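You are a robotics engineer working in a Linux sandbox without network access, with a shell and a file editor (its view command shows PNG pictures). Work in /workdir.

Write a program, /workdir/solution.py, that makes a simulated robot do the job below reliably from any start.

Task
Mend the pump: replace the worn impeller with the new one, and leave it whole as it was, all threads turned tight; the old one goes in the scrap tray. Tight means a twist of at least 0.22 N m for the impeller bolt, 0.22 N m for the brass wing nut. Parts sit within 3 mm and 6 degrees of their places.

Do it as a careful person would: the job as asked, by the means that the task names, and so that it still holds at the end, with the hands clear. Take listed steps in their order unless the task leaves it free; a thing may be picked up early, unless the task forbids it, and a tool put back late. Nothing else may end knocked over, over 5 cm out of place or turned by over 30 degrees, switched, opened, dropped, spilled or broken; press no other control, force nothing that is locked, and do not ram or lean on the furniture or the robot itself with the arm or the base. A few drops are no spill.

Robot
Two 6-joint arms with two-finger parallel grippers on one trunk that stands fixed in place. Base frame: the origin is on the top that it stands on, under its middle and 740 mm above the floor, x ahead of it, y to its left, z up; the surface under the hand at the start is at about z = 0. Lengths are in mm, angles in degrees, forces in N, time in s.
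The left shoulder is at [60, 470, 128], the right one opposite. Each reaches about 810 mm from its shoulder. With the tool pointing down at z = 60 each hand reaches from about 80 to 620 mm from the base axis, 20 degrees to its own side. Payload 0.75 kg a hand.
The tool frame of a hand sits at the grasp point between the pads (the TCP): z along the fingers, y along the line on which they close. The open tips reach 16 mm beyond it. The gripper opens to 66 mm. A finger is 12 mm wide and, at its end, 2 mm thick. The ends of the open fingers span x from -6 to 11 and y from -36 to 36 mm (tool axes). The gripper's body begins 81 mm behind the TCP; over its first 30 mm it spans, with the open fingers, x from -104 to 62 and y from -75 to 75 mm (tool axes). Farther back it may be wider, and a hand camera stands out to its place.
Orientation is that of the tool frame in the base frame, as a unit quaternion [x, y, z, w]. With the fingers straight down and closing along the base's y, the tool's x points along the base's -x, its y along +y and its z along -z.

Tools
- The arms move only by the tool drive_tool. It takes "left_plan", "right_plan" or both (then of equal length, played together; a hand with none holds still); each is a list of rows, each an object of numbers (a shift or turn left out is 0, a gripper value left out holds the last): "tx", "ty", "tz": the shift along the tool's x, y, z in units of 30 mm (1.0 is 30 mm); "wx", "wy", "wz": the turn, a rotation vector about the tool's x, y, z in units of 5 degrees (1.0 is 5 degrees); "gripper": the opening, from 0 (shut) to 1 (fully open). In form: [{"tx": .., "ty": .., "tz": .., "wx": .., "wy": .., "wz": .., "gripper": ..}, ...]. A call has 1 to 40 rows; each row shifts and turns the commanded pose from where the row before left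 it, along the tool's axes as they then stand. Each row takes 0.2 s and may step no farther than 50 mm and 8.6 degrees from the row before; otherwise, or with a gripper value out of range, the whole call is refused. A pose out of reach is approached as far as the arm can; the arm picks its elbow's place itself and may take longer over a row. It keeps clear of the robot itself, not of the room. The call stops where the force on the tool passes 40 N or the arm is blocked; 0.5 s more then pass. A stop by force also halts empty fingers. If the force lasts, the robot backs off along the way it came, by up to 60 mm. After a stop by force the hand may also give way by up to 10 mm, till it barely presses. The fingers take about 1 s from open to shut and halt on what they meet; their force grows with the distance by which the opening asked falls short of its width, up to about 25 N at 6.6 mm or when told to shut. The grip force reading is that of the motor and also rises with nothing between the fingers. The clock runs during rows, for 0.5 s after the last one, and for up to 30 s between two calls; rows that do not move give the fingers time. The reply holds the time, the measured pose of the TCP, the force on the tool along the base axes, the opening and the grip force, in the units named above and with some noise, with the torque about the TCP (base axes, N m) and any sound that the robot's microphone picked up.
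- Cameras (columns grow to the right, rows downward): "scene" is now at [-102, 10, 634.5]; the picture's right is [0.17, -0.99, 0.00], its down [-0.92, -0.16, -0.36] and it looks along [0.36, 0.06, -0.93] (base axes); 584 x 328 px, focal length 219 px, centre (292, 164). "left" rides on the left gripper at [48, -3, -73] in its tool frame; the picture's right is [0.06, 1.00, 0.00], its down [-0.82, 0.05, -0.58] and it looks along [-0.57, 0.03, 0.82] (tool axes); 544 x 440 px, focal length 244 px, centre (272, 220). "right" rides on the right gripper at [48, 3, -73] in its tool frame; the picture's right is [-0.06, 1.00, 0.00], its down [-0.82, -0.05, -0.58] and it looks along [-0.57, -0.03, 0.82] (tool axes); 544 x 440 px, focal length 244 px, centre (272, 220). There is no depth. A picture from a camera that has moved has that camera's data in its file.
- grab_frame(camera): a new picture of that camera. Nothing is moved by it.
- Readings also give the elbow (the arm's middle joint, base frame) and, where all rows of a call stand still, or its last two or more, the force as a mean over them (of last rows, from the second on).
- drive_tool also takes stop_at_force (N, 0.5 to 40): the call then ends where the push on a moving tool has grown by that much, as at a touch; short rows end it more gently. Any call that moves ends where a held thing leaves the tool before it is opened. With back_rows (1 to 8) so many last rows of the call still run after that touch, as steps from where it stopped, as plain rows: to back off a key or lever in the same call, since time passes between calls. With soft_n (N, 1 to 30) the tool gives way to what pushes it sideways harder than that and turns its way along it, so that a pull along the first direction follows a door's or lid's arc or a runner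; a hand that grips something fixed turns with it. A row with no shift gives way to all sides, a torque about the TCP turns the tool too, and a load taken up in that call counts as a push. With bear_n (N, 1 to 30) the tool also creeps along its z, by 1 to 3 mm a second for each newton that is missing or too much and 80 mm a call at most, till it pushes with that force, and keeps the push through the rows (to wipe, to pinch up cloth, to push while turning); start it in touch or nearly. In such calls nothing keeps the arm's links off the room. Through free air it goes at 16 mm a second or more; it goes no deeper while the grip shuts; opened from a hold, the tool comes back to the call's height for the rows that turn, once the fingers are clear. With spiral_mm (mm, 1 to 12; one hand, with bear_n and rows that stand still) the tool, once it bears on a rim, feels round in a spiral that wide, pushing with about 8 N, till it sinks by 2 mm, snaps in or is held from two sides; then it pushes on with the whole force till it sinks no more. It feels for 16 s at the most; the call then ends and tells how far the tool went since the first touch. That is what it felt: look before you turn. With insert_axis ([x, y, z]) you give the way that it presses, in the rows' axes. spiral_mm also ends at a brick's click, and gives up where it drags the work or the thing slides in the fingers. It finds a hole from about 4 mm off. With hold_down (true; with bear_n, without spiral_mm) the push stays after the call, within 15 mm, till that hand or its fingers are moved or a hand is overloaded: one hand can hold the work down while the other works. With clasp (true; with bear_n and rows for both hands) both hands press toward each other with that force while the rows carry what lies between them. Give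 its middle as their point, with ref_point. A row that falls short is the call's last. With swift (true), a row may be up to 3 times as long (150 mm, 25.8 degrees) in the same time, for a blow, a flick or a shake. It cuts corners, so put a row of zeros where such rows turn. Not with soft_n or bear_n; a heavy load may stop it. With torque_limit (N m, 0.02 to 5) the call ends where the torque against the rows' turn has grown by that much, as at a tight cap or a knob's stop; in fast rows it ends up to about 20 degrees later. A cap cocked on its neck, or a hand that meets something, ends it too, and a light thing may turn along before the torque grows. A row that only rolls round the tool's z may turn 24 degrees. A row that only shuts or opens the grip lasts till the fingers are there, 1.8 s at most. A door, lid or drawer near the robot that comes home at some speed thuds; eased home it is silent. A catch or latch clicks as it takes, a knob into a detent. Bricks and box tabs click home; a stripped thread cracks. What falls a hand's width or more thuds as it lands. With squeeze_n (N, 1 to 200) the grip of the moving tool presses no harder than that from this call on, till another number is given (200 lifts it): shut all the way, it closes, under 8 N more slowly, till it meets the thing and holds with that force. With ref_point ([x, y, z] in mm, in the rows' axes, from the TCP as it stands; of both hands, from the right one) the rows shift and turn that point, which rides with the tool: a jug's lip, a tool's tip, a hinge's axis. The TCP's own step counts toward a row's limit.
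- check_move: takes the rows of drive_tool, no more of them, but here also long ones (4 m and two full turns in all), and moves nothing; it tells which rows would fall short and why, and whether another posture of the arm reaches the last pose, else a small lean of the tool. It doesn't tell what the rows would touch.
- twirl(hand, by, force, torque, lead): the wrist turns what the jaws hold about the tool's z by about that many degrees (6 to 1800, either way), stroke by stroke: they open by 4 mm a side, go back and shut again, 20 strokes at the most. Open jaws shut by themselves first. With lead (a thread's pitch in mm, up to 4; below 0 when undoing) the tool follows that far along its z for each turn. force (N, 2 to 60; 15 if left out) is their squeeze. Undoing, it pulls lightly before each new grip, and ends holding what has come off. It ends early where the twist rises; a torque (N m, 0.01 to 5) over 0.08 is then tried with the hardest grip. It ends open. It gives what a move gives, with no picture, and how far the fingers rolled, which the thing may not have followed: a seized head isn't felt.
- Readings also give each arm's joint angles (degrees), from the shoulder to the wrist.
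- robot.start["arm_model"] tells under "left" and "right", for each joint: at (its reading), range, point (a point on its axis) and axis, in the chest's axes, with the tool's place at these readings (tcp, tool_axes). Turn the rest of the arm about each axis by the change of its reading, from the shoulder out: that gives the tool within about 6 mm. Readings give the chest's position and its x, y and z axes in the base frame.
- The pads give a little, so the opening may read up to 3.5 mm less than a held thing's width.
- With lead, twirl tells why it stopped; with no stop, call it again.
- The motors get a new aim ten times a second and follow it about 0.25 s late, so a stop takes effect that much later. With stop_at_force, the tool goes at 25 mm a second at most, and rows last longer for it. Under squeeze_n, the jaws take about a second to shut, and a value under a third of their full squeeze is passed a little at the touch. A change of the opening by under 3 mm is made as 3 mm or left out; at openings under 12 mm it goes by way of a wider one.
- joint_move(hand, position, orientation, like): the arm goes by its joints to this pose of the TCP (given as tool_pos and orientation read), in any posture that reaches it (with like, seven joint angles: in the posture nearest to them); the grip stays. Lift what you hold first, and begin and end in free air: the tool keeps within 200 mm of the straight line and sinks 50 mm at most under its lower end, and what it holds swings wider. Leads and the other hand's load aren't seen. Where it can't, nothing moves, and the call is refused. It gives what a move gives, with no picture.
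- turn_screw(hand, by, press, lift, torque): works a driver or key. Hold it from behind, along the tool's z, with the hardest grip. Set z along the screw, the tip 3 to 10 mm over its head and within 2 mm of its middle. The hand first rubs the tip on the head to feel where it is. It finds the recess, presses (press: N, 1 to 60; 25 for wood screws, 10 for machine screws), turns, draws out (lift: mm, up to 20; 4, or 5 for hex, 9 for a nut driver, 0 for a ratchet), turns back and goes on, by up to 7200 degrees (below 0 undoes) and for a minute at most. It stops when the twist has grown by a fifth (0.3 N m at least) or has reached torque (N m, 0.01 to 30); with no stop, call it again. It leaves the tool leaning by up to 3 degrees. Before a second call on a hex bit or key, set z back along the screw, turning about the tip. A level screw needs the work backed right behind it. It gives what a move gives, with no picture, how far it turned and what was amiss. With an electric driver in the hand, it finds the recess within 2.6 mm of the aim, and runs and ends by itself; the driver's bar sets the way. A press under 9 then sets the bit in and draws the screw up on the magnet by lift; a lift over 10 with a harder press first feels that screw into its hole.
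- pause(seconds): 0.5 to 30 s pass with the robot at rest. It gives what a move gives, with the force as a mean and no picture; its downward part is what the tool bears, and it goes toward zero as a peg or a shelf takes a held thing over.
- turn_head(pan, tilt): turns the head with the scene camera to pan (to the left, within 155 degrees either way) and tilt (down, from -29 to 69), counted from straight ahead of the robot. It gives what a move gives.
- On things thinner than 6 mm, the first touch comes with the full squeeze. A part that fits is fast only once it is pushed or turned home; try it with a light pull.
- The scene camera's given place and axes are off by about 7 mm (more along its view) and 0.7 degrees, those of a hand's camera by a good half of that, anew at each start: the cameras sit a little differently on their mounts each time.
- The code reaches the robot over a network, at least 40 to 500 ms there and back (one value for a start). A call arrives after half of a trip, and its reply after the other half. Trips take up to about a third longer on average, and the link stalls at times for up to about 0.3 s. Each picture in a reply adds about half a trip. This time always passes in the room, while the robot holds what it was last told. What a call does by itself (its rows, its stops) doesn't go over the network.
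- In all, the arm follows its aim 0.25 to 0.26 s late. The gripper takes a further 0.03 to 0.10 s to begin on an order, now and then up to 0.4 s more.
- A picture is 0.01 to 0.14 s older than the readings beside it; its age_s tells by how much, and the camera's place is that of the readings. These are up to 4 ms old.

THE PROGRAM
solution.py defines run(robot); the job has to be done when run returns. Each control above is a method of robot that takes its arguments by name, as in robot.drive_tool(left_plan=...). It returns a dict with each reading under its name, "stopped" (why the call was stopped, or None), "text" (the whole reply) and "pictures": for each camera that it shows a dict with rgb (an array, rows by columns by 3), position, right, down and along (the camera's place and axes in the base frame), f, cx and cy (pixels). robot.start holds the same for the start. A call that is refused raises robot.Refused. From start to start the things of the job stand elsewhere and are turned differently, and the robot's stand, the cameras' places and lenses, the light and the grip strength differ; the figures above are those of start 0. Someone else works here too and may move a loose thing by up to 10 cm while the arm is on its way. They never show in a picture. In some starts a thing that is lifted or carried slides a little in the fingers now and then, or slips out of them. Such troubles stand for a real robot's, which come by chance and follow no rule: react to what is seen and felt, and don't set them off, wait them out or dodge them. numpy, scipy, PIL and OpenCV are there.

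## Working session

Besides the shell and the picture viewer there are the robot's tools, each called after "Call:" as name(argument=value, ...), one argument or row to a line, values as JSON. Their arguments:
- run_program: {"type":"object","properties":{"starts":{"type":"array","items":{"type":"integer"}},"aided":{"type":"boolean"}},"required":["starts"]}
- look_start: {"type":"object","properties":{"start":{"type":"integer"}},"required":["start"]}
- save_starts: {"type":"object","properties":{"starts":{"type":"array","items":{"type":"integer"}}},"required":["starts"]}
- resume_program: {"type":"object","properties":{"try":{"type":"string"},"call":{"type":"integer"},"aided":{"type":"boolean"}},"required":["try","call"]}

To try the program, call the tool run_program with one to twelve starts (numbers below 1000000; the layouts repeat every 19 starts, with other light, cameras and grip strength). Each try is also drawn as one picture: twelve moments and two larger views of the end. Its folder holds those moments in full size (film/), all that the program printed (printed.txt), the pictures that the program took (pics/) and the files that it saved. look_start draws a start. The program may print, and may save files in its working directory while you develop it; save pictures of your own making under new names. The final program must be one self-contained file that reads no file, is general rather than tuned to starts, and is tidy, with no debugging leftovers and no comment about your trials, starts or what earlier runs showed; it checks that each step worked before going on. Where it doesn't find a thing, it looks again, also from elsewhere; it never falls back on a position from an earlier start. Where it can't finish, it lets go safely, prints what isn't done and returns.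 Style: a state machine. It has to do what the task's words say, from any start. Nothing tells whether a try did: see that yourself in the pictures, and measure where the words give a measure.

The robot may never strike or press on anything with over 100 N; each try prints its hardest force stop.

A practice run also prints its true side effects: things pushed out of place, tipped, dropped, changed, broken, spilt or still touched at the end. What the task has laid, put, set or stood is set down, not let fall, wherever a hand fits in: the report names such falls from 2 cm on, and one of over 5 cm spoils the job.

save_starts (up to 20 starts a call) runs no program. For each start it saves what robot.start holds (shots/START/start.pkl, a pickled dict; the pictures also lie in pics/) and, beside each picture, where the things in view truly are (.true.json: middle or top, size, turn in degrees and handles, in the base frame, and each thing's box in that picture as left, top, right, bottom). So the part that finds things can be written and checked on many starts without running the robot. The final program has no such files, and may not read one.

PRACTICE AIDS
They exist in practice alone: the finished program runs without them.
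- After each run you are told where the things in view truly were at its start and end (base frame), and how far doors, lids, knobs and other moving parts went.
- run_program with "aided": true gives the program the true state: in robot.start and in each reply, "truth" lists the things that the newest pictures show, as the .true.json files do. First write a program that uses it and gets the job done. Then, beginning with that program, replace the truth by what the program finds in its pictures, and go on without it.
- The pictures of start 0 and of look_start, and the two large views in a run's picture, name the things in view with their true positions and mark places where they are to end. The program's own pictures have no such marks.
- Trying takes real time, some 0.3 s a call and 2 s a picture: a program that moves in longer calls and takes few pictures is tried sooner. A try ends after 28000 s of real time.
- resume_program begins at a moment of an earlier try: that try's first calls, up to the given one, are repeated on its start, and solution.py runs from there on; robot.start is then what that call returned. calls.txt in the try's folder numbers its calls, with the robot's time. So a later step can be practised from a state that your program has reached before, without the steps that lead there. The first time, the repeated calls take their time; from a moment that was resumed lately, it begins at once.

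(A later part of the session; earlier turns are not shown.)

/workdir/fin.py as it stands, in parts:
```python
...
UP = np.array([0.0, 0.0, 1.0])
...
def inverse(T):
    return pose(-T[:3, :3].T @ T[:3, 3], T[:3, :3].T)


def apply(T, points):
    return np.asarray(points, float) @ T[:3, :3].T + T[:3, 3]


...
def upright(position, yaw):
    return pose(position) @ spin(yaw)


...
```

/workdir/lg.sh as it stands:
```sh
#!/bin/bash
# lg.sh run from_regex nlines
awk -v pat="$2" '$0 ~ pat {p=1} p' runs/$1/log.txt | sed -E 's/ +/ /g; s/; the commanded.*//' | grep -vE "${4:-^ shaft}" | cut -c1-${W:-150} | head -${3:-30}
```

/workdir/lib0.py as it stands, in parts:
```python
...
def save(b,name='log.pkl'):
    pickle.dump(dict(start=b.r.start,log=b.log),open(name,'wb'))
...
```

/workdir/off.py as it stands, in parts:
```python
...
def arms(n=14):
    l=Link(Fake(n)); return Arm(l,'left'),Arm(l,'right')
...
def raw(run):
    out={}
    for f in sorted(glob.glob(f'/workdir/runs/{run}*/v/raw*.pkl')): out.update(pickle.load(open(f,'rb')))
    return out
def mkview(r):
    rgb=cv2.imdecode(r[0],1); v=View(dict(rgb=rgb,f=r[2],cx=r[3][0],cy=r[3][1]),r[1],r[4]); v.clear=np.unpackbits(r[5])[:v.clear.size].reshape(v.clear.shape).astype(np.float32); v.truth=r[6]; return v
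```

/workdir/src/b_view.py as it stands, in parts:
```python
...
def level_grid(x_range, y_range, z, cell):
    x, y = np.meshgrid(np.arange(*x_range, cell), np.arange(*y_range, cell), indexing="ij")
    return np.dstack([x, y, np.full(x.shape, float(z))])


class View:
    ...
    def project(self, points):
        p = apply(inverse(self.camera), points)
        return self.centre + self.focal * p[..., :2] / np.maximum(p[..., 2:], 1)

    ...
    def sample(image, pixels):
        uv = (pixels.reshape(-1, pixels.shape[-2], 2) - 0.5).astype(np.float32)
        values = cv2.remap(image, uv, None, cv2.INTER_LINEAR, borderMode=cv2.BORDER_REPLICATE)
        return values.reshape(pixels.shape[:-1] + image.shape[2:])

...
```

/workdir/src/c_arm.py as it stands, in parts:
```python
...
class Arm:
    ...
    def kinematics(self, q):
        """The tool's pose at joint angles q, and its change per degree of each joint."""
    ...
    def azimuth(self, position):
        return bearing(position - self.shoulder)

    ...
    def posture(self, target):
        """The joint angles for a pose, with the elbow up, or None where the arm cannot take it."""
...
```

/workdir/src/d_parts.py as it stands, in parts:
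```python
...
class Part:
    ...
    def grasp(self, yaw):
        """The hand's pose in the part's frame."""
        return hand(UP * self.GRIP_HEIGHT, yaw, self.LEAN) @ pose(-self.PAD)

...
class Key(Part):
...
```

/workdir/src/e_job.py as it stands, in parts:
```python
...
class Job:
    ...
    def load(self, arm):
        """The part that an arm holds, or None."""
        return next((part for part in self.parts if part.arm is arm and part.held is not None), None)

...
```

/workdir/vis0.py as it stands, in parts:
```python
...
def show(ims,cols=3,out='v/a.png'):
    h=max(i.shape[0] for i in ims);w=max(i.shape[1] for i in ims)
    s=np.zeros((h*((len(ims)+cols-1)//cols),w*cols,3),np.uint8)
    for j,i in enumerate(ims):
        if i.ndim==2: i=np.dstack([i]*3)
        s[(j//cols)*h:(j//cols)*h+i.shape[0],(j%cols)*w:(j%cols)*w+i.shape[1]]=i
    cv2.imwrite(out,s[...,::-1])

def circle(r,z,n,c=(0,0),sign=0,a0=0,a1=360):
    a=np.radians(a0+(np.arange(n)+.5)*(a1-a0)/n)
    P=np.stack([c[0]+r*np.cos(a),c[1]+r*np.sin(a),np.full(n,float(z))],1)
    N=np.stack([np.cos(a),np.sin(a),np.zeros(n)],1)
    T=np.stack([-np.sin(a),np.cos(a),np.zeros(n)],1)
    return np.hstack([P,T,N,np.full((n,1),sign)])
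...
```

```bash
cd /workdir; cat off.py vw.py
```

```text
import pickle,numpy as np
from core import *
np.set_printoptions(precision=1,suppress=True,linewidth=200)
class Fake:
    def __init__(s,n): s.start=pickle.load(open(f'/workdir/shots/{n}/start.pkl','rb'))
def arms(n=14):
    l=Link(Fake(n)); return Arm(l,'left'),Arm(l,'right')
import glob,cv2
def raw(run):
    out={}
    for f in sorted(glob.glob(f'/workdir/runs/{run}*/v/raw*.pkl')): out.update(pickle.load(open(f,'rb')))
    return out
def mkview(r):
    rgb=cv2.imdecode(r[0],1); v=View(dict(rgb=rgb,f=r[2],cx=r[3][0],cy=r[3][1]),r[1],r[4]); v.clear=np.unpackbits(r[5])[:v.clear.size].reshape(v.clear.shape).astype(np.float32); v.truth=r[6]; return v
"""vw.py run:n[:crop] ... -> v/a.png of overlays (rotated 180)"""
import sys,glob,cv2,numpy as np
from vis0 import show
ims=[]
for a in sys.argv[1:]:
    p=a.split(':'); fs=sorted(glob.glob(f'runs/{p[0]}/v/[0-9]*.jpg')); f=[f for f in fs if int(f[-8:-4])>=int(p[1])][0]; im=cv2.imread(f)[::-1,::-1,::-1]
    if len(p)>2: im=im[280:760,248:840]
    im=cv2.resize(im,(444,360),interpolation=cv2.INTER_AREA); cv2.putText(im,p[0][-2:]+':'+f[-8:-4],(4,16),0,.55,(255,255,255),2); ims.append(im)
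show(ims,3)
```

```bash
cd /workdir && cat src/b_view.py
```

```text
# ---------------------------------------------------------------- pictures


def camera_pose(picture):
    u, _, vt = np.linalg.svd(np.array([picture["right"], picture["down"], picture["along"]], float).T)
    return pose(picture["position"], u @ vt)


def level_grid(x_range, y_range, z, cell):
    x, y = np.meshgrid(np.arange(*x_range, cell), np.arange(*y_range, cell), indexing="ij")
    return np.dstack([x, y, np.full(x.shape, float(z))])


class View:
    """A picture with its camera's pose. Colours are judged against that of the wooden bench."""

    def __init__(self, picture, camera, wood=None):
        self.rgb = picture["rgb"]  # DEV
        self.camera = camera
        self.focal = picture["f"]
        self.centre = np.array([picture["cx"], picture["cy"]])
        self.log = cv2.GaussianBlur(np.log(picture["rgb"].astype(np.float32) + 12), (0, 0), 0.7)
        self.clear = np.pad(np.ones(np.array(self.log.shape[:2]) - 6, np.float32), 3)
        tint = np.dstack([self.log.mean(2), self.log[..., 0] - self.log[..., 1], self.log[..., 1] - self.log[..., 2]])
        if wood is None:
            bench = self.sample(tint, self.project(level_grid((0, 400), (-350, 350), 0, 8))).reshape(-1, 3)
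            wood = np.median(bench[bench[:, 2] >= np.median(bench[:, 2]) - 0.1], 0)
        self.wood = wood
        self.light, self.red, self.yellow = np.moveaxis(tint - wood, 2, 0)

    def colour(self, name):
        """How far each pixel has the named colour, from 0 to 1."""
        margin = {"brass": lambda: np.minimum(self.yellow - 0.22, 0.35 - self.red),
                  "yellow": lambda: self.yellow - 0.7,
                  "red": lambda: np.minimum(self.red - 0.6, 0.1 - self.yellow),
                  "rust": lambda: np.minimum(self.red - 0.2, 0.6 - self.red + np.minimum(self.yellow + 0.05, 0)),
                  "grey": lambda: np.minimum(-0.12 - self.light, 0.18 - np.hypot(self.red + 0.17, self.yellow + 0.27)),
                  "steel": lambda: 0.2 - np.hypot(self.red + 0.17, self.yellow + 0.27),
                  "paper": lambda: np.minimum(self.light - 0.05, -0.08 - self.red),
                  "wood": lambda: 0.14 - np.hypot(1.4 * self.red, self.yellow)}[name]()
        return np.clip(0.5 + margin / 0.15, 0, 1).astype(np.float32)

    def project(self, points):
        p = apply(inverse(self.camera), points)
        return self.centre + self.focal * p[..., :2] / np.maximum(p[..., 2:], 1)

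    @staticmethod
    def sample(image, pixels):
        uv = (pixels.reshape(-1, pixels.shape[-2], 2) - 0.5).astype(np.float32)
        values = cv2.remap(image, uv, None, cv2.INTER_LINEAR, borderMode=cv2.BORDER_REPLICATE)
        return values.reshape(pixels.shape[:-1] + image.shape[2:])

    def chart(self, colour, grid):
        """A colour's mask laid out on a level grid."""
        return self.sample(self.colour(colour) * self.clear, self.project(grid))

    def locate(self, colour, centre, span, radius, cell=2.0):
        """The fullest round patch of a colour at the height of centre: its middle, filled share and long axis."""
        size = span + radius
        grid = level_grid(centre[0] + np.array([-size, size]), centre[1] + np.array([-size, size]), centre[2], cell)
        mask = self.chart(colour, grid)
        ticks = np.arange(-1.5 * radius // cell, 1.5 * radius // cell + 2) * cell
        distance = np.hypot(*np.meshgrid(ticks, ticks)) / radius
        disc = (distance < 1) / np.sum(distance < 1)
        score = cv2.filter2D(mask, -1, disc - 0.5 * disc.max() * ((distance > 1.2) & (distance < 1.5)),
                             borderType=cv2.BORDER_CONSTANT)
        middle = grid.reshape(-1, 3)[np.argmax(score - (apart(grid, centre) > span))]
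        for _ in range(3):
            weight = (mask * (apart(grid, middle) < 1.1 * radius)).ravel() + 1e-9
            middle = np.average(grid.reshape(-1, 3), 0, weight)
        axis = np.linalg.eigh(np.cov(grid.reshape(-1, 3).T, aweights=weight))[1][:, -1]
        return upright(middle, bearing(axis)), weight.sum() * cell ** 2 / (np.pi * radius ** 2)

    def paint(self, solid, T, corner, size, fine=4):
        """A solid's silhouette in a window of the picture."""
        canvas = np.zeros((size[1] * fine, size[0] * fine), np.uint8)
        for piece in solid:
            uv = np.clip(((self.project(apply(T, piece)) - corner) * fine - 0.5) * 16, -1e6, 1e6)
            cv2.fillConvexPoly(canvas, cv2.convexHull(uv.round().astype(np.int32)), 255, cv2.LINE_8, 4)
        return cv2.resize(canvas, tuple(map(int, size)), interpolation=cv2.INTER_AREA).astype(np.float32) / 255

    def hide(self, solid, T):
        covered = self.paint(solid, T, np.zeros(2), self.clear.shape[::-1], 1)
        self.clear = self.clear * (1 - cv2.dilate(covered, np.ones((3, 3))))

    def match(self, solid, colour, guesses, slack):
        """Fits a solid's silhouette to a colour, from the best of the guesses. Gives its pose and the overlap."""
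        uv = self.project(np.vstack([apply(T, np.vstack(solid)) for T in guesses]))
        limit = np.array(self.clear.shape[::-1])
        corner = np.clip(uv.min(0) - 14, 0, limit - 8).astype(int)
        size = np.clip(uv.max(0) + 14, corner + 8, limit).astype(int) - corner
        window = np.s_[corner[1]:corner[1] + size[1], corner[0]:corner[0] + size[0]]
        mask, clear = self.colour(colour)[window], self.clear[window]
        rims = cv2.findContours((mask > 0.5).astype(np.uint8), cv2.RETR_EXTERNAL, cv2.CHAIN_APPROX_SIMPLE)[0]
        if len(solid) == 1:
            rims = [cv2.convexHull(rim) for rim in rims]
        mask = np.maximum(mask, cv2.erode(cv2.drawContours(np.zeros(mask.shape, np.uint8), rims, -1, 1, -1), None))

        def misfit(T, blur, fine=4):
            return cv2.GaussianBlur((self.paint(solid, T, corner, size, fine) - mask) * clear, (0, 0), blur).ravel()

        T = prior = min(guesses, key=lambda guess: np.sum(misfit(guess, 2, 1) ** 2))
        stiffness = np.diag(0.5 / np.asarray(slack, float) ** 2)
        for blur in (4, 4, 3, 2, 2, 1.2, 1.2, 1.2):
            J = np.array([(misfit(nudge(T, e), blur) - misfit(nudge(T, -e), blur)) / (2 * e.sum())
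                          for e in np.diag([0.3, 0.3, 0.3, 1, 1, 1])])
            T = nudge(T, np.linalg.solve(J @ J.T + stiffness, stiffness @ gap(T, prior) - J @ misfit(T, blur)))
        drawn = self.paint(solid, T, corner, size)
        nearby = clear * cv2.dilate(drawn, np.ones((13, 13)))
        self.matched = (solid, T)  # DEV
        return T, np.sum(np.minimum(drawn, mask) * clear) / max(np.sum(np.maximum(drawn, mask) * nearby), 30)

    def trace(self, outline, T):
        """The outline's points in space and in the picture, and their outward normals there."""
        points = apply(T, outline[:, :3])
        uv = self.project(points)
        along, out = (self.project(points + 0.05 * outline[:, k:k + 3] @ T[:3, :3].T) - uv for k in (3, 6))
        normal = along[:, ::-1] * [1, -1] / (np.linalg.norm(along, axis=1, keepdims=True) + 1e-12)
        return points, uv, normal * np.where((normal * out).sum(1) < 0, -1, 1)[:, None]

    def facing(self, outline, T):
        """The outline of a round thing, turned about its axis so that its x points at the camera."""
        turn = rot(UP * bearing(apply(inverse(T), self.camera[:3, 3])))
        return np.hstack([(outline[:, :9].reshape(-1, 3) @ turn.T).reshape(-1, 9), outline[:, 9:]])

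    def edges(self, uv, normal, polarity, reach):
        """How far along each normal the likeliest edge lies, and whether there is one."""
        s = np.arange(-reach - 1, reach + 1.01, 0.5)
        values = self.sample(self.log, uv[:, None] + normal[:, None] * s[:, None])
        step, s = values[:, 2:] - values[:, :-2], s[1:-1]
        strength = np.where(polarity[:, None] != 0, polarity[:, None] * step.mean(2), np.sqrt((step ** 2).mean(2)))
        inner = strength[:, 1:-1]
        peak = (inner >= strength[:, 2:]) & (inner > strength[:, :-2])
        k = np.argmax(peak * inner * np.exp(-0.5 * (s[1:-1] / reach) ** 2), 1) + 1
        i = np.arange(len(uv))
        a, b, c = strength[i, k - 1], strength[i, k], strength[i, k + 1]
        return s[k] + 0.25 * (a - c) / np.minimum(a - 2 * b + c, -1e-6), peak[i, k - 1] & (b > 0.03)

    def edge_rating(self, outline):
        """A function that tells how well an outline lies on edges, for a pose and many shifts of it."""
        smooth = cv2.GaussianBlur(self.log, (0, 0), 1.0)
        slopes = [cv2.Sobel(smooth, cv2.CV_32F, *d) / 8 * self.clear[..., None] for d in ((1, 0), (0, 1))]

        def rate(T, shifts):
            points, _, normal = self.trace(outline, T)
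            uv = self.project(points + shifts)
            rise = sum(self.sample(slope, uv) * normal[:, k:k + 1] for k, slope in enumerate(slopes))
            rise = np.where(outline[:, 9] != 0, rise.mean(2) * outline[:, 9], np.sqrt((rise ** 2).mean(2)))
            return np.clip(rise, -0.1, 0.1).mean(1)

        return rate

    def hole_rating(self, holes):
        """A function that tells how well a pattern of holes lies on small dark spots."""
        dark = cv2.morphologyEx(self.light, cv2.MORPH_BLACKHAT, np.ones((15, 15)))
        dark = cv2.GaussianBlur(np.minimum(dark, 0.6) * self.clear, (0, 0), 1.5)
        return lambda T, shifts: self.sample(dark, self.project(apply(T, holes) + shifts)).mean(1)

    def measure(self, outline, T, reach):
        """For each point of an outline: its shift per unit of motion, its way to an edge, if it is found and seen."""
        points, uv, normal = self.trace(outline, T)
        offset, found = self.edges(uv, normal, outline[:, 9], reach)
        motions = [np.tile(e, (len(uv), 1)) for e in np.eye(3)]
        motions += [np.radians(np.cross(e, points - T[:3, 3])) for e in np.eye(3)]
        J = np.array([((self.project(points + 0.01 * m) - uv) * normal).sum(1) * 100 for m in motions]).T
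        return J, offset, found, self.sample(self.clear, uv) > 0.99


def search(ratings, guesses, span, step):
    """Slides each guessed pose over a grid of level shifts; gives the one that is rated best."""
    grid = level_grid((-span, span + 0.01), (-span, span + 0.01), 0, step).reshape(-1, 1, 3)
    scores = np.array([sum(rate(T, grid) for rate in ratings) for T in guesses])
    guess, cell = np.unravel_index(scores.argmax(), scores.shape)
    return pose(grid[cell, 0]) @ guesses[guess]


def fit(sights, T, slack, reaches=(4, 3, 2, 2, 1.5, 1.5), bloom=0.001):
    """Draws a thing's outline onto the edges in each (view, outline). Gives its pose and the share that matches.

    Blur may make the thing look thinner or thicker by about `bloom` pixels."""
    prior, stiffness, step = T, np.diag(0.5 / np.r_[slack, bloom] ** 2), np.zeros(7)
    for reach in reaches:
        J, offset, found, seen = map(np.concatenate, zip(*[view.measure(edge, T, reach) for view, edge in sights]))
        J, step[:6] = np.c_[J, np.ones(len(J))], 0
        for _ in range(6):
            weight = found * seen / (1 + ((offset - J @ step) * 4 / reach) ** 2) ** 2
            step = np.linalg.solve(J.T @ (J * weight[:, None]) + stiffness,
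                                   J.T @ (weight * offset) + stiffness @ np.r_[gap(T, prior), 0])
        T = nudge(T, step[:6])
    fit.bloom = step[6]  # DEV
    matched = found & seen & (abs(offset - J @ step) < 0.7)
    k = 0  # DEV
    for view, edge in sights: view.__dict__.setdefault('fits', []).append((edge, T, matched[k:k + len(edge)])); k += len(edge)  # DEV
    return T, matched.sum() / max(seen.sum(), 0.25 * len(seen))
```

```bash
cd /workdir && export OMP_NUM_THREADS=1 && ./lg.sh 063_start84 "== lift_worn" 50 | grep -v "^ best" | cut -c1-170; python3 -c "
from off import *
r=raw('063_start84')
print(sorted(r))
k=sorted(r)[-30]
for t in r[k][6]: print(t)
"
```

```text
== lift_worn_impeller call 609 t 923.4
 see worn impeller [137.39 99.94 100.56] 91 0.9 d [ 1.33 -2.4 2.56] 1.74
 see worn impeller [137.26 99.96 100.95] 91 1.0 d [-0.13 0.02 0.39] 1.77
 glide 19 4.4 9.4 [[-0.0, 0.1, 0.4, 0.4, 0.6], [0.1, 0.1, 0.2, 0.3, 0.3], [1.5, 1.5, 0.9, 1.0, 0.9]]
 see worn impeller [137.35 99.51 101.68] 87 0.9 d [ 0.09 -0.45 0.73] 0.94
 glide 14 9.1 9.5 [[-1.4, 0.2, 0.8, 0.3, -0.2], [-0.3, -0.3, -0.3, -0.2, -0.4], [-11.6, -6.2, -2.8, -1.7, -0.1]]
== scrap_worn_impeller call 647 t 966.5
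 see worn impeller [ 72.05 -329.82 192.43] 66 0.9 d [ 0.17 -0.38 -0.43] 1.37
 see scrap tray [ 85.59 -263.37 4. ] 5 0.0 d [-1.44 1.13 -0. ] 1.32
 see worn impeller [ 86.11 -263.66 53.52] 105 1.2 d [-0.37 -0.07 -0.21] 1.59
 glide 24 6.0 11.0 [[0.1, -0.3, -0.2, -0.0, 0.6], [0.3, 0.6, 0.0, -0.0, -0.2], [2.5, 1.7, 0.5, 0.3, 0.1]]
 see worn impeller [ 87.83 -261.99 0.3 ] 105 1.2 d [ 1.99 0.82 -3.78] 1.79
 see scrap tray [ 87.29 -273.3 3.82] 7 0.0 d [ 1.7 -9.93 -0.18] 1.36
== seat_new_impeller call 679 t 1010.7
 spot new impeller [144.88 -37.56 6. ] 1.01
 see new impeller [143.48 -41.8 0.13] -18 0.7 d [-1.4 -4.24 0.13] 2.0
 see new impeller [142.76 -42.01 -0.19] -18 0.9 d [-0.72 -0.21 -0.32] 1.76
 see new impeller [142.4 -42.48 2.7 ] -18 0.4 d [-0.35 -0.47 2.89] 1.86
 glide 13 5.8 10.1 [[0.0, 0.1, 0.2, 0.4, 1.0], [-0.0, -0.3, -0.5, -0.2, -0.2], [2.3, 1.8, 1.3, 0.9, 0.9]]
 see new impeller [142.06 -41.55 1.22] -16 0.5 d [-0.35 0.93 -1.48] 1.77
 glide 15 6.9 11.9 [[0.0, -1.5, -2.0, -0.3, -0.1], [-0.3, -0.9, -0.9, -0.7, -0.6], [-4.6, -4.5, -4.0, -1.2, 0.5]]
 see new impeller [140.23 99.83 142.43] 32 1.9 d [-0.44 0.16 0.36] 1.37
 glide 21 3.2 9.4 [[0.4, 0.2, 0.1, 0.1, 0.3], [-0.0, -0.2, -0.0, -0.0, 0.0], [17.8, 16.5, 16.3, 16.2, 16.1]]
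 glide 6 8.0 8.0 [[-0.1, -0.8, -2.1, -0.9, -0.3], [0.1, -0.3, 0.2, 0.2, 0.1], [-11.0, -11.3, -9.4, -4.3, -0.4]]
 see new impeller [137.11 99.91 127.55] 33 0.6 d [ 0.26 -0.4 0.02] 1.45
 glide 12 3.05 11.8 [[0.3, 0.9, 0.6, 1.1, 1.3], [-0.3, -0.2, 0.7, 0.6, 0.8], [20.7, 20.3, 18.2, 18.0, 17.9]]
 glide 6 7.6 7.5 [[0.0, -0.4, -3.6, -3.1, -1.4], [0.0, -0.1, 0.3, 0.4, 0.4], [-9.0, -9.0, -8.2, -4.7, 1.4]]
 see new impeller [135.34 101.57 129.31] 33 0.6 d [ 0.04 -0.11 -0.06] 1.4
 glide 31 2.9 9.8 [[0.3, 0.7, 0.5, 0.5, 0.5], [-1.1, -1.2, -1.4, -1.5, -1.5], [2.3, 0.4, -0.4, -0.7, -0.9]]
== check_new_impeller call 793 t 1131.7
 see new impeller [137.15 99.67 100.6 ] 28 1.0 d [-0.28 0.45 0.5 ] 1.69
== start_bolt call 796 t 1140.8
 see new impeller [135.19 102.1 100.49] 95 0.6 d [-0.87 -0.24 2.49] 1.8
 see impeller bolt [134.8 103.68 174.03] -139 0.7 d [ 0.07 -0.05 -1.34] 1.36
 glide 22 4.9 12.6 [[-0.4, -0.1, -0.2, -0.2, -0.1], [-0.2, -0.2, -0.4, -0.4, -0.4], [0.4, 0.2, -1.6, -1.6, -1.6]]
== screw_bolt call 820 t 1167.0
 screw 12 -0.03 18.6 [1.16 0.63 1.23] 
 glide 5 2.55 2.2 [[2.0, 2.2, 2.7, 2.9, 2.1], [1.0, 1.0, 1.2, 1.0, -0.3], [1.8, 2.1, 2.2, 1.7, -0.4]]
 screw 11 -0.03 18.6 [ 2.19 1.76 -0.41] 
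 screw 10 -0.12 18.6 [1.5 1.43 0.42] 
 screw 9 -0.07 18.6 [2.32 2.04 0.93] 
 screw 8 -0.08 18.6 [1.19 1.13 1.92] 
 screw 7 -0.07 18.6 [1.62 1.45 2.09] 
 screw 6 -0.03 18.6 [1.23 1.13 3.29] 
[6, 8, 11, 14, 16, 19, 21, 23, 24, 27, 28, 31, 33, 143, 152, 172, 176, 177, 180, 182, 257, 263, 283, 287, 289, 306, 320, 342, 346, 348, 387, 394, 396, 398, 403, 405, 407, 454, 456, 508, 512, 515, 517, 599, 612, 614, 634, 649, 651, 678, 680, 683, 685, 687, 701, 717, 743, 760, 795, 798, 884, 886, 920, 926, 928, 930, 934, 936, 938, 1013, 1015, 1066, 1070, 1072, 1085, 1094, 1124, 1127, 1129, 1144, 1154, 1257, 1259, 1271, 1282]
{'name': 'new impeller', 'centre': [143.0, 100.0, 150.0], 'size': [80.0, 80.0, 20.0], 'yaw': -90.0, 'tilt': 1, 'foot_top_z': [139.0, 162.0]}
{'name': 'pump strainer', 'centre': [2.0, 262.0, 26.0], 'size': [164.0, 164.0, 52.0], 'yaw': -90.0, 'tilt': 0, 'foot_top_z': [0.0, 52.0]}
{'name': 'impeller bolt', 'centre': [236.0, 448.0, 305.0], 'size': [20.0, 20.0, 22.0], 'yaw': -101.0, 'tilt': 1, 'foot_top_z': [294.0, 317.0]}
{'name': 'brass wing nut', 'centre': [197.0, 311.0, 12.0], 'size': [39.0, 16.0, 24.0], 'yaw': 87.0, 'tilt': 0, 'foot_top_z': [0.0, 24.0]}
{'name': 'brass wing nut', 'centre': [278.0, -295.0, 12.0], 'size': [39.0, 16.0, 24.0], 'yaw': 13.0, 'tilt': 0, 'foot_top_z': [0.0, 24.0]}
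{'name': 'worn impeller', 'centre': [85.0, -260.0, 14.0], 'size': [80.0, 80.0, 20.0], 'yaw': -76.0, 'tilt': 0, 'foot_top_z': [4.0, 24.0]}
{'name': 'scrap tray', 'top': [84.0, -267.0, 4.0], 'size': [116.0, 116.0], 'yaw': 91.0}
{'name': 'yellow hex key', 'centre': [211.0, -137.0, 62.0], 'size': [78.0, 15.0, 116.0], 'yaw': 0.0, 'tilt': 2, 'foot_top_z': [3.0, 121.0]}
{'name': 'leaflet', 'centre': [382.0, 430.0, 133.0], 'size': [420.0, 193.0, 265.0], 'yaw': -100.0, 'tilt': 0, 'foot_top_z': [0.0, 265.0]}
{'name': 'scrap tray', 'centre': [84.0, -267.0, 15.0], 'size': [125.0, 125.0, 30.0], 'yaw': -89.0, 'tilt': 0, 'foot_top_z': [0.0, 30.0]}
```

```bash
cd /workdir && export OMP_NUM_THREADS=1 && cat > t92.py <<'E'
from off import *
import re
from vis0 import show
r=raw('063_start84')
ims=[]
for n in (634,717,743,760,795):
    v=mkview(r[n]); g=level_grid((137-110,137+110),(100-110,100+110),110,0.5)
    im=v.sample(v.rgb,v.project(g))
    for R in (44,82): cv2.circle(im,(220,220),int(R*2),(0,255,0),1)
    ims.append(im)
show(ims,3)
E
python3 t92.py
```

```text
(no output)
```

View /workdir/v/a.png

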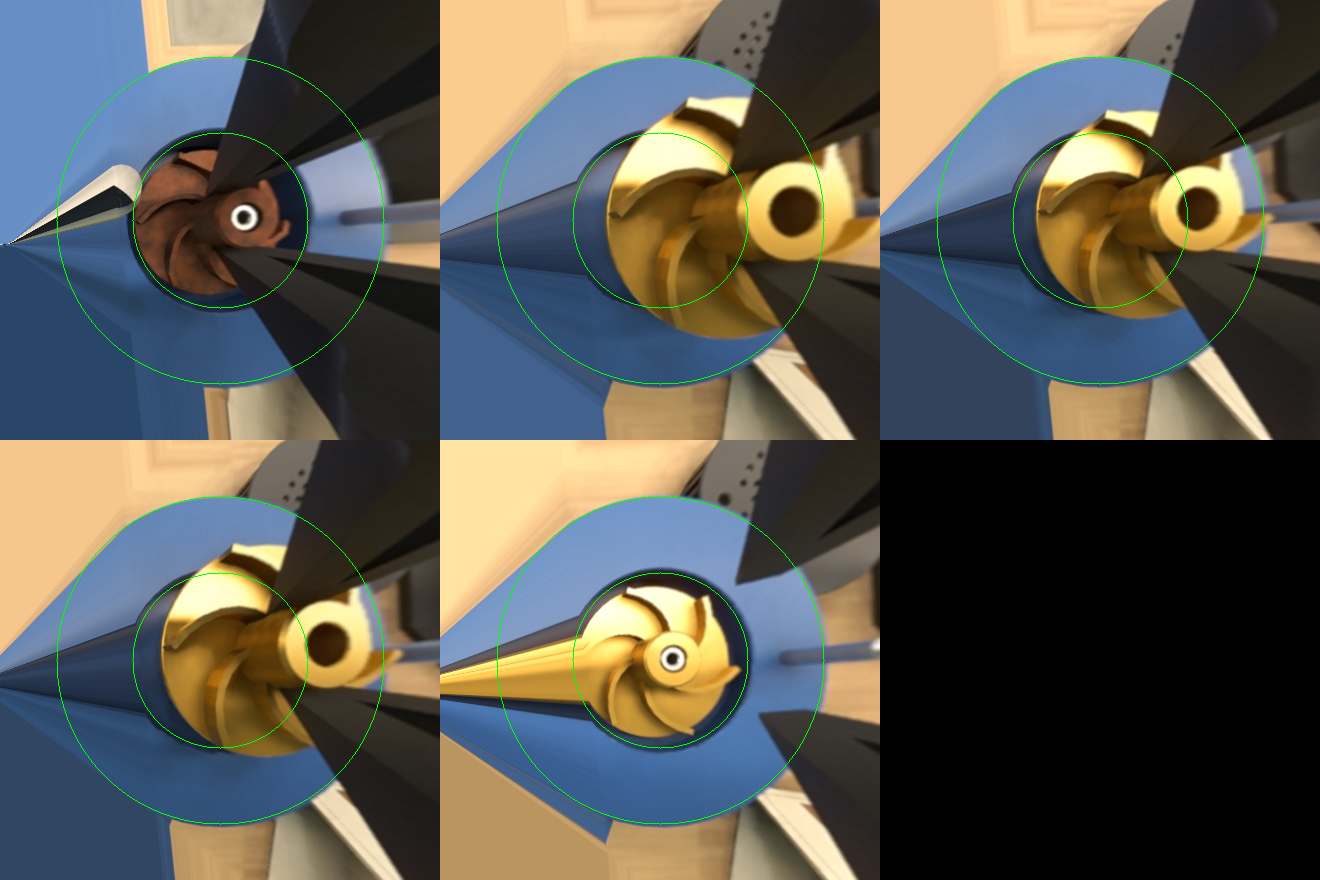

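```bash
cd /workdir && cat runs/064_start203/printed.txt | cut -c1-200; ls runs/064_start203/pics | grep png | tail -32 | tr '\n' ' '; ls runs/064_start203 runs/064_start203/film; grep -v "drive_tool$" runs/064_start203/calls.txt | tail -40 | cut -c1-150
```

```text
tighten_bolt: the key sticks in the socket
tighten_bolt: a place is out of the right arm's reach
tighten_bolt: stopped in row 1 (right hand): the force on the tool passed its limit at 40 N (the readings are from after the stop); the commanded pose is now the measured one
tighten_bolt: stopped in row 2 (right hand): the force on the tool passed its limit at 40 N (the readings are from after the stop); the commanded pose is now the measured one
tighten_bolt: stopped in row 2 (right hand): the force on the tool passed its limit at 40 N (the readings are from after the stop); the commanded pose is now the measured one
tighten_bolt: stopped in row 4 (right hand): the force on the tool passed its limit at 40 N (the readings are from after the stop); the commanded pose is now the measured one
tighten_bolt: the key's shaft is not to be seen
Not done: tighten the impeller bolt, seat the strainer, tighten the left wing nut, tighten the right wing nut
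462_left.png 464_left.png 466_left.png 521_right.png 524_right.png 577_right.png 581_left.png 584_left.png 586_left.png 663_left.png 676_right.png 678_right.png 697_right.png 712_right.png 714_right.png 742_right.png 744_scene.png 747_right.png 749_right.png 765_right.png 775_right.png 823_right.png 826_left.png 912_right.png 914_right.png 949_right.png 961_left.png 963_left.png 965_left.png 972_left.png 974_left.png 976_left.png runs/064_start203:
calls.txt
film
film.png
pics
printed.txt
solution.py

runs/064_start203/film:
00_0s.png
01_47s.png
02_92s.png
03_149s.png
04_233s.png
05_359s.png
06_552s.png
07_681s.png
08_839s.png
09_1012s.png
10_1314s.png
11_1586s.png
533 707.4 s grab_frame
535 708.6 s grab_frame
609 828.4 s grab_frame
621 846.7 s grab_frame
623 848.0 s grab_frame
642 864.4 s grab_frame
657 880.1 s grab_frame
659 883.0 s grab_frame
686 906.7 s grab_frame
688 912.8 s grab_frame
691 919.2 s grab_frame
693 921.1 s grab_frame
709 934.8 s grab_frame
719 946.8 s grab_frame
766 988.9 s grab_frame
769 999.3 s grab_frame
852 1140.8 s grab_frame
854 1142.0 s grab_frame
889 1173.2 s grab_frame
900 1196.4 s grab_frame
902 1201.0 s grab_frame
904 1205.4 s grab_frame
911 1217.9 s grab_frame
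913 1222.4 s grab_frame
915 1226.8 s grab_frame
998 1317.3 s grab_frame
1052 1376.5 s grab_frame
1058 1394.2 s grab_frame
1060 1396.6 s grab_frame
1062 1398.9 s grab_frame
1073 1410.2 s grab_frame
1075 1414.7 s grab_frame
1077 1418.8 s grab_frame
1149 1500.1 s grab_frame
1155 1517.8 s grab_frame
1157 1522.3 s grab_frame
1159 1526.4 s grab_frame
1172 1550.7 s grab_frame
1185 1568.3 s grab_frame
1198 1585.8 s grab_frame
```

```bash
cd /workdir && for r in 063_start89 063_start108; do ./lg.sh $r "== tighten_bolt" 48 | grep -E "swing|glide|TROU|STOP" | cut -c1-130; done
```

```text
 glide 3 8.1 8.1 [[-0.6, -0.0, 0.8], [-1.5, -1.4, -1.4], [6.2, 6.5, -0.6]]
 glide 2 8.7 8.7 [[2.7, 2.7], [1.0, 0.7], [1.7, -0.9]]
 glide 4 10.1 9.8 [[2.2, 1.7, 1.2, 0.7], [-0.1, -0.4, -0.5, -0.4], [9.4, 6.6, 2.8, -1.6]]
 glide 4 10.8 11.6 [[0.7, 0.1, -0.4, -0.3], [-0.4, -0.2, 0.1, 0.3], [-14.1, -13.1, -8.8, 0.3]]
 glide 9 10.2 10.2 [[0.8, 1.4, 0.4, 0.2, 0.1], [0.1, -0.3, -0.0, 0.1, -0.1], [10.2, 9.4, 5.4, 2.5, -1.7]]
 glide 14 10.0 14.4 [[-0.1, -0.0, 0.1, -0.0, -0.0], [0.4, 0.3, 0.3, 0.4, 0.3], [-2.8, -2.9, -3.0, -3.0, -3.0]]
 swing 117 [-0.57 1.15 -3.18] 0.13 [ 9.8 20.7 12.3] 
 swing 113 [-0.61 1.1 -3.37] 0.16 [ 7.6 17.2 9.3] 
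 swing 109 [-0.23 1.01 -3.46] 0.2 [ 5.1 14.3 5.4] 
 swing 105 [-0.13 0.96 -3.63] 0.26 [ 7.5 20.1 11.1] 
 swing 101 [-0.58 0.85 -3.59] 0.34 [ 7.7 20.4 10.2] 
 swing 97 [ 0.52 1.12 -3.64] 0.35 [ 6.6 20.1 10.1] 
 swing 93 [ 0.75 1.02 -3.96] 0.46 [ 7.6 19.9 9.8] 
 swing 89 [ 0.82 0.87 -4.08] 0.52 [ 7.4 22.1 8. ] 
 swing 85 [ 1.75 1.23 -4.43] 0.53 [ 1.1 -1.9 0.2] 
 swing 81 [ 1.78 0.67 -4.54] 0.6 [3.6 5.4 7.9] 
 swing 77 [ 1.35 0.43 -4.72] 0.69 [ 0.9 -3.2 1.9] 
 glide 10 10.3 10.9 [[0.6, 0.0, 0.0, 0.6, 0.1], [-1.7, -1.5, -1.4, -1.4, 0.1], [-12.6, -8.9, -5.8, -1.1, 0.9]]
 glide 35 5.3 6.3 [[0.4, 0.3, 0.4, 0.3, 0.7], [-0.6, -0.8, -0.8, -0.6, -0.5], [-9.7, -10.8, -11.0, -12.1, -13.5]]
 glide 13 6.1 11.7 [[0.2, 0.2, 0.1, 0.1, 0.2], [-0.3, -0.3, -0.4, -0.4, -0.5], [2.5, 1.7, 0.3, 0.2, 0.3]]
 glide 13 5.85 5.2 [[0.2, 0.1, 0.0, 0.0, -0.4], [-0.2, -0.2, -0.1, -0.1, 0.1], [3.9, 3.7, 2.2, 0.9, 0.5]]
 glide 8 10.4 10.4 [[-4.9, -4.2, -2.3, -0.6, -0.0], [-0.4, -0.3, -0.3, -0.2, -0.3], [-8.8, -6.6, -3.9, -0.8, 1.7]]
 glide 31 3.3 16.4 [[0.2, 0.3, 0.4, 0.6, 0.6], [0.1, 0.1, 0.0, 0.3, 0.4], [1.4, 1.2, 0.5, 0.1, 0.1]]
 glide 3 9.3 9.8 [[1.1, 1.1, 0.6], [-0.2, -0.6, -0.8], [7.2, 3.3, -3.0]]
 glide 2 None 8.9 [[2.4, 2.6], [0.4, 0.2], [0.7, 0.3]]
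 glide 4 9.8 10.1 [[2.3, 2.4, 2.4, 1.2], [-0.5, -0.8, -1.0, -0.6], [10.7, 10.1, 6.2, -0.3]]
 glide 5 11.6 11.8 [[1.2, 0.4, 0.2, -0.4, -0.1], [-0.6, -0.2, 0.1, 0.2, 0.6], [-12.8, -13.1, -8.1, -1.6, 6.4]]
 glide 8 9.6 9.6 [[-0.1, 0.3, 0.6, -0.2, -0.4], [0.2, 0.1, 0.2, 0.2, -0.1], [9.0, 8.7, 6.2, 2.2, -1.3]]
 glide 16 10.2 14.3 [[0.2, 0.3, 0.3, 0.6, 0.9], [0.3, 0.3, 0.2, 0.5, 0.5], [-1.6, -1.5, -1.6, -1.6, -1.4]]
 swing 117 [-0.79 1.54 -3.68] 0.16 [ 7.7 20.8 10.1] 
 swing 113 [-0.76 1.52 -3.72] 0.18 [ 8.7 20.4 9.5] 
 swing 109 [-0.61 1.02 -3.74] -0.06 [1.8 6.7 0.3] 
 swing 105 [-0.68 0.86 -3.86] 0.26 [ 7.7 18.4 10.3] 
 swing 101 [-0.38 1.06 -4.03] 0.21 [ 4.2 16.1 7. ] 
 swing 97 [-0.35 0.41 -4.18] 0.32 [ 3.6 13.1 3.8] 
 swing 93 [ 0.42 1.19 -4.22] 0.32 [2.1 7.2 1.5] 
 swing 89 [ 0.75 1.73 -4.46] 0.52 [ 6.4 19.4 9.6] 
 swing 85 [ 1.47 1.58 -4.65] 0.58 [ 4.7 14.4 10.7] 
 swing 81 [ 1.67 1.4 -4.73] 0.57 [4.1 6.6 6.9] 
 glide 10 10.1 10.1 [[1.1, 0.9, 0.2, 0.4, 0.1], [-1.2, -1.3, -1.4, -1.5, -1.1], [-12.3, -10.4, -7.9, -3.0, 1.0]]
 glide 35 5.1 5.4 [[0.2, 0.5, 0.4, 0.4, 0.2], [0.2, 0.2, 0.3, 0.2, 0.2], [-9.1, -10.5, -11.5, -12.3, -13.8]]
 glide 13 5.7 10.6 [[-0.7, -0.7, -0.6, -0.0, 0.2], [-0.4, -0.4, -0.2, -0.1, -0.3], [1.7, 1.2, 0.5, 0.5, 0.5]]
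 glide 12 6.1 5.6 [[-0.0, -0.1, -0.3, -0.3, 0.0], [-0.2, -0.3, -0.2, -0.2, -0.2], [3.9, 2.8, 2.7, 1.7, 0.3]]
 glide 8 8.4 10.7 [[-2.9, -1.9, -1.1, -1.0, -1.5], [0.5, -0.3, -0.2, -0.3, -0.3], [-7.6, -5.0, -3.3, -1.3, 0.4]]
TROUBLE Trouble('the strainer is not where it was expected')
 glide 14 8.0 9.4 [[0.4, 0.1, -0.4, -0.0, 0.2], [-0.2, -0.2, 0.2, 0.0, -0.2], [-9.3, -8.0, -4.6, -1.3, 1.5]]
```

```bash
cd /workdir && ls runs/064_start203/pics | grep png | sort -n | tail -22 | tr '\n' ' '; python3 -c "
from PIL import Image
import glob,os
fs=sorted(glob.glob('runs/064_start203/pics/*.png'),key=lambda f:int(os.path.basename(f).split('_')[0]))[-18:]
W=Image.new('RGB',(6*272,3*220))
for i,f in enumerate(fs): W.paste(Image.open(f).convert('RGB').rotate(180).resize((272,220)),((i%6)*272,(i//6)*220))
W.save('/tmp/m.png')
"; sed -n 915,1000p runs/064_start203/calls.txt | awk '{printf "%s:%s ", $1,$2}'
```

```text
949_right.png 961_left.png 963_left.png 965_left.png 972_left.png 974_left.png 976_left.png 1061_right.png 1115_right.png 1122_left.png 1124_left.png 1126_left.png 1137_left.png 1139_left.png 1141_left.png 1214_right.png 1220_left.png 1222_left.png 1224_left.png 1238_right.png 1251_right.png 1264_right.png 915:1226.8 916:1228.5 917:1229.3 918:1230.2 919:1231.0 920:1231.9 921:1232.8 922:1233.6 923:1234.5 924:1235.4 925:1236.3 926:1237.1 927:1238.0 928:1238.9 929:1239.8 930:1240.6 931:1241.5 932:1242.3 933:1243.2 934:1244.3 935:1245.1 936:1246.0 937:1246.9 938:1247.7 939:1248.6 940:1249.5 941:1250.3 942:1251.2 943:1252.0 944:1252.9 945:1253.8 946:1254.6 947:1258.3 948:1259.6 949:1260.9 950:1262.3 951:1263.8 952:1265.2 953:1266.7 954:1268.2 955:1269.6 956:1271.1 957:1272.6 958:1274.0 959:1275.5 960:1276.5 961:1277.4 962:1278.2 963:1279.1 964:1280.0 965:1280.8 966:1281.7 967:1282.7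 968:1283.6 969:1284.5 970:1285.3 971:1286.2 972:1287.0 973:1288.2 974:1289.1 975:1290.2 976:1291.0 977:1291.8 978:1292.7 979:1293.8 980:1294.6 981:1295.5 982:1296.3 983:1297.2 984:1298.1 985:1298.9 986:1300.4 987:1301.3 988:1302.2 989:1303.0 990:1303.9 991:1304.7 992:1305.6 993:1306.5 994:1307.3 995:1308.2 996:1313.7 997:1317.2 998:1317.3 999:1323.4 1000:1324.9 
```

View /tmp/m.png

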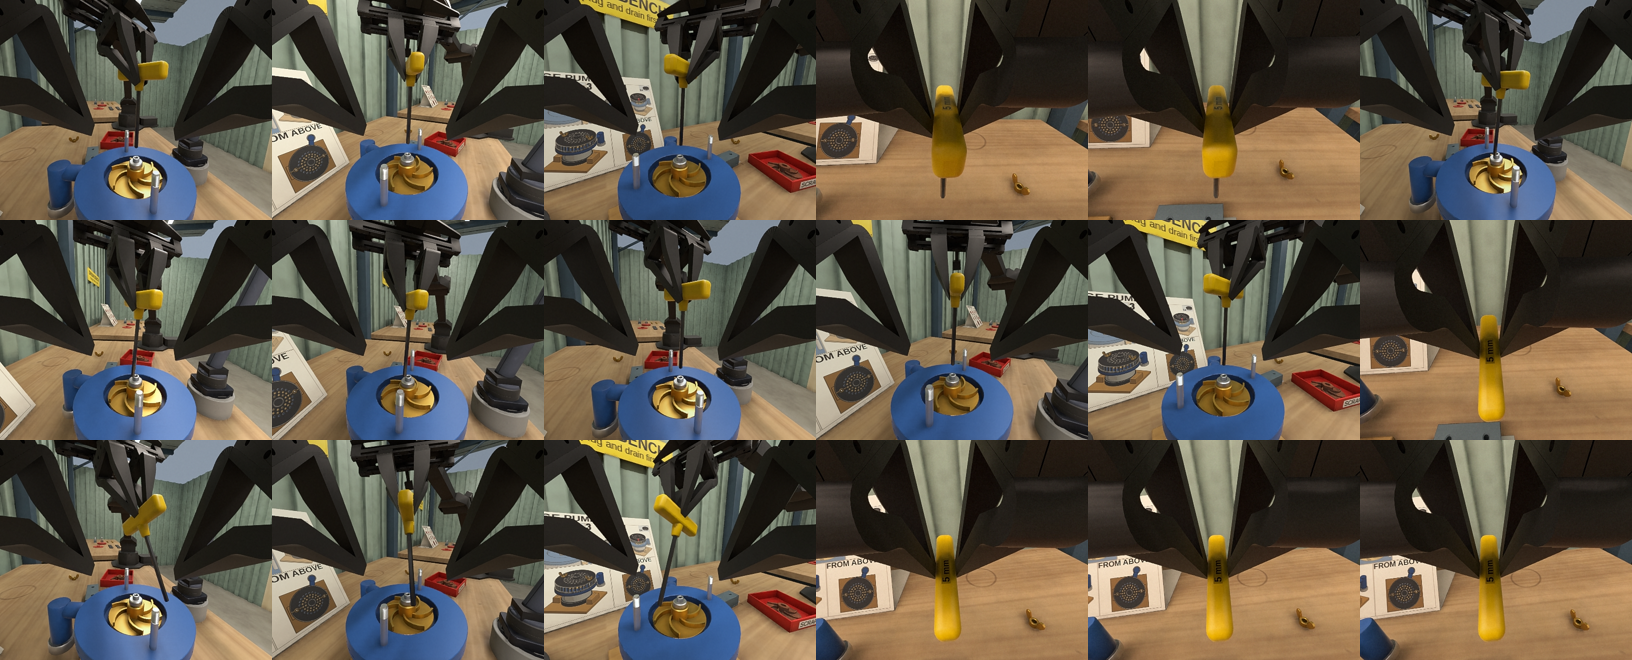

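View /workdir/runs/064_start203/film/10_1314s.png

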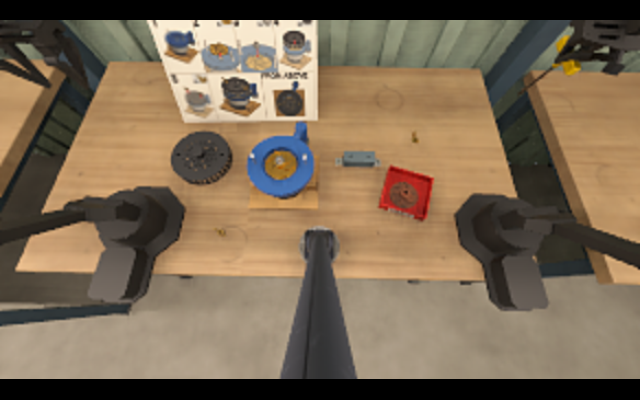

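```bash
cd /workdir && export OMP_NUM_THREADS=1 && cat > t93.py <<'E'
from off import *
import json
from PIL import Image
L,R=arms(13)
for e in (0,5,10,15,20,28,40):
    T=R.kinematics(np.array([0,30,e,0,90,0.]))[0]; print(e, np.linalg.norm(apply(T,[0,0,-200])-R.shoulder).round(1),end=' | ')
print(R.limits[2])
k=Key('k',R,None); held=inverse(k.grasp(0))
for P in ((190,100),(140,100),(190,50)):
  top=np.r_[P,131.]
  for h in (0,22,35,44,52):
    print(P,h,[ (None if q is None else round(q[2])) for q in [R.posture(upright(top+UP*h,R.azimuth(top)+d)@inverse(held)) for d in (-28,-12,0,20,36,52)]])
j=json.load(open('runs/064_start208/pics/930_right.json')); j['rgb']=np.array(Image.open('runs/064_start208/pics/930_right.png').convert('RGB'))
print({a:b for a,b in j.items() if a!='rgb'})
E
python3 t93.py
```

```text
0 602.8 | 5 604.9 | 10 605.7 | 15 605.5 | 20 604.0 | 28 599.3 | 40 586.9 | [  2. 178.]
(190, 100) 0 [49, 54, 55, 52, 44, 27]
(190, 100) 22 [42, 48, 49, 46, 36, None]
(190, 100) 35 [36, 44, 45, 41, 29, None]
(190, 100) 44 [32, 40, 42, 37, 22, None]
(190, 100) 52 [26, 36, 38, 33, None, None]
(140, 100) 0 [53, 58, 59, 56, 49, 36]
(140, 100) 22 [47, 52, 54, 50, 42, 23]
(140, 100) 35 [42, 48, 50, 46, 37, None]
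(140, 100) 44 [39, 45, 47, 43, 32, None]
(140, 100) 52 [35, 42, 44, 39, 27, None]
(190, 50) 0 [69, 72, 73, 71, 66, 57]
(190, 50) 22 [64, 68, 68, 66, 60, 51]
(190, 50) 35 [60, 64, 65, 63, 57, 47]
(190, 50) 44 [58, 62, 63, 60, 54, 44]
(190, 50) 52 [56, 60, 61, 58, 52, 41]
{'position': [198.9, -25.9, 224.5], 'right': [-0.9933, -0.054, 0.1022], 'down': [0.0568, 0.5428, 0.8379], 'along': [-0.1007, 0.8381, -0.5362], 'f': 243.6, 'cx': 272.0, 'cy': 220.0, 'age_s': 0.044}
```

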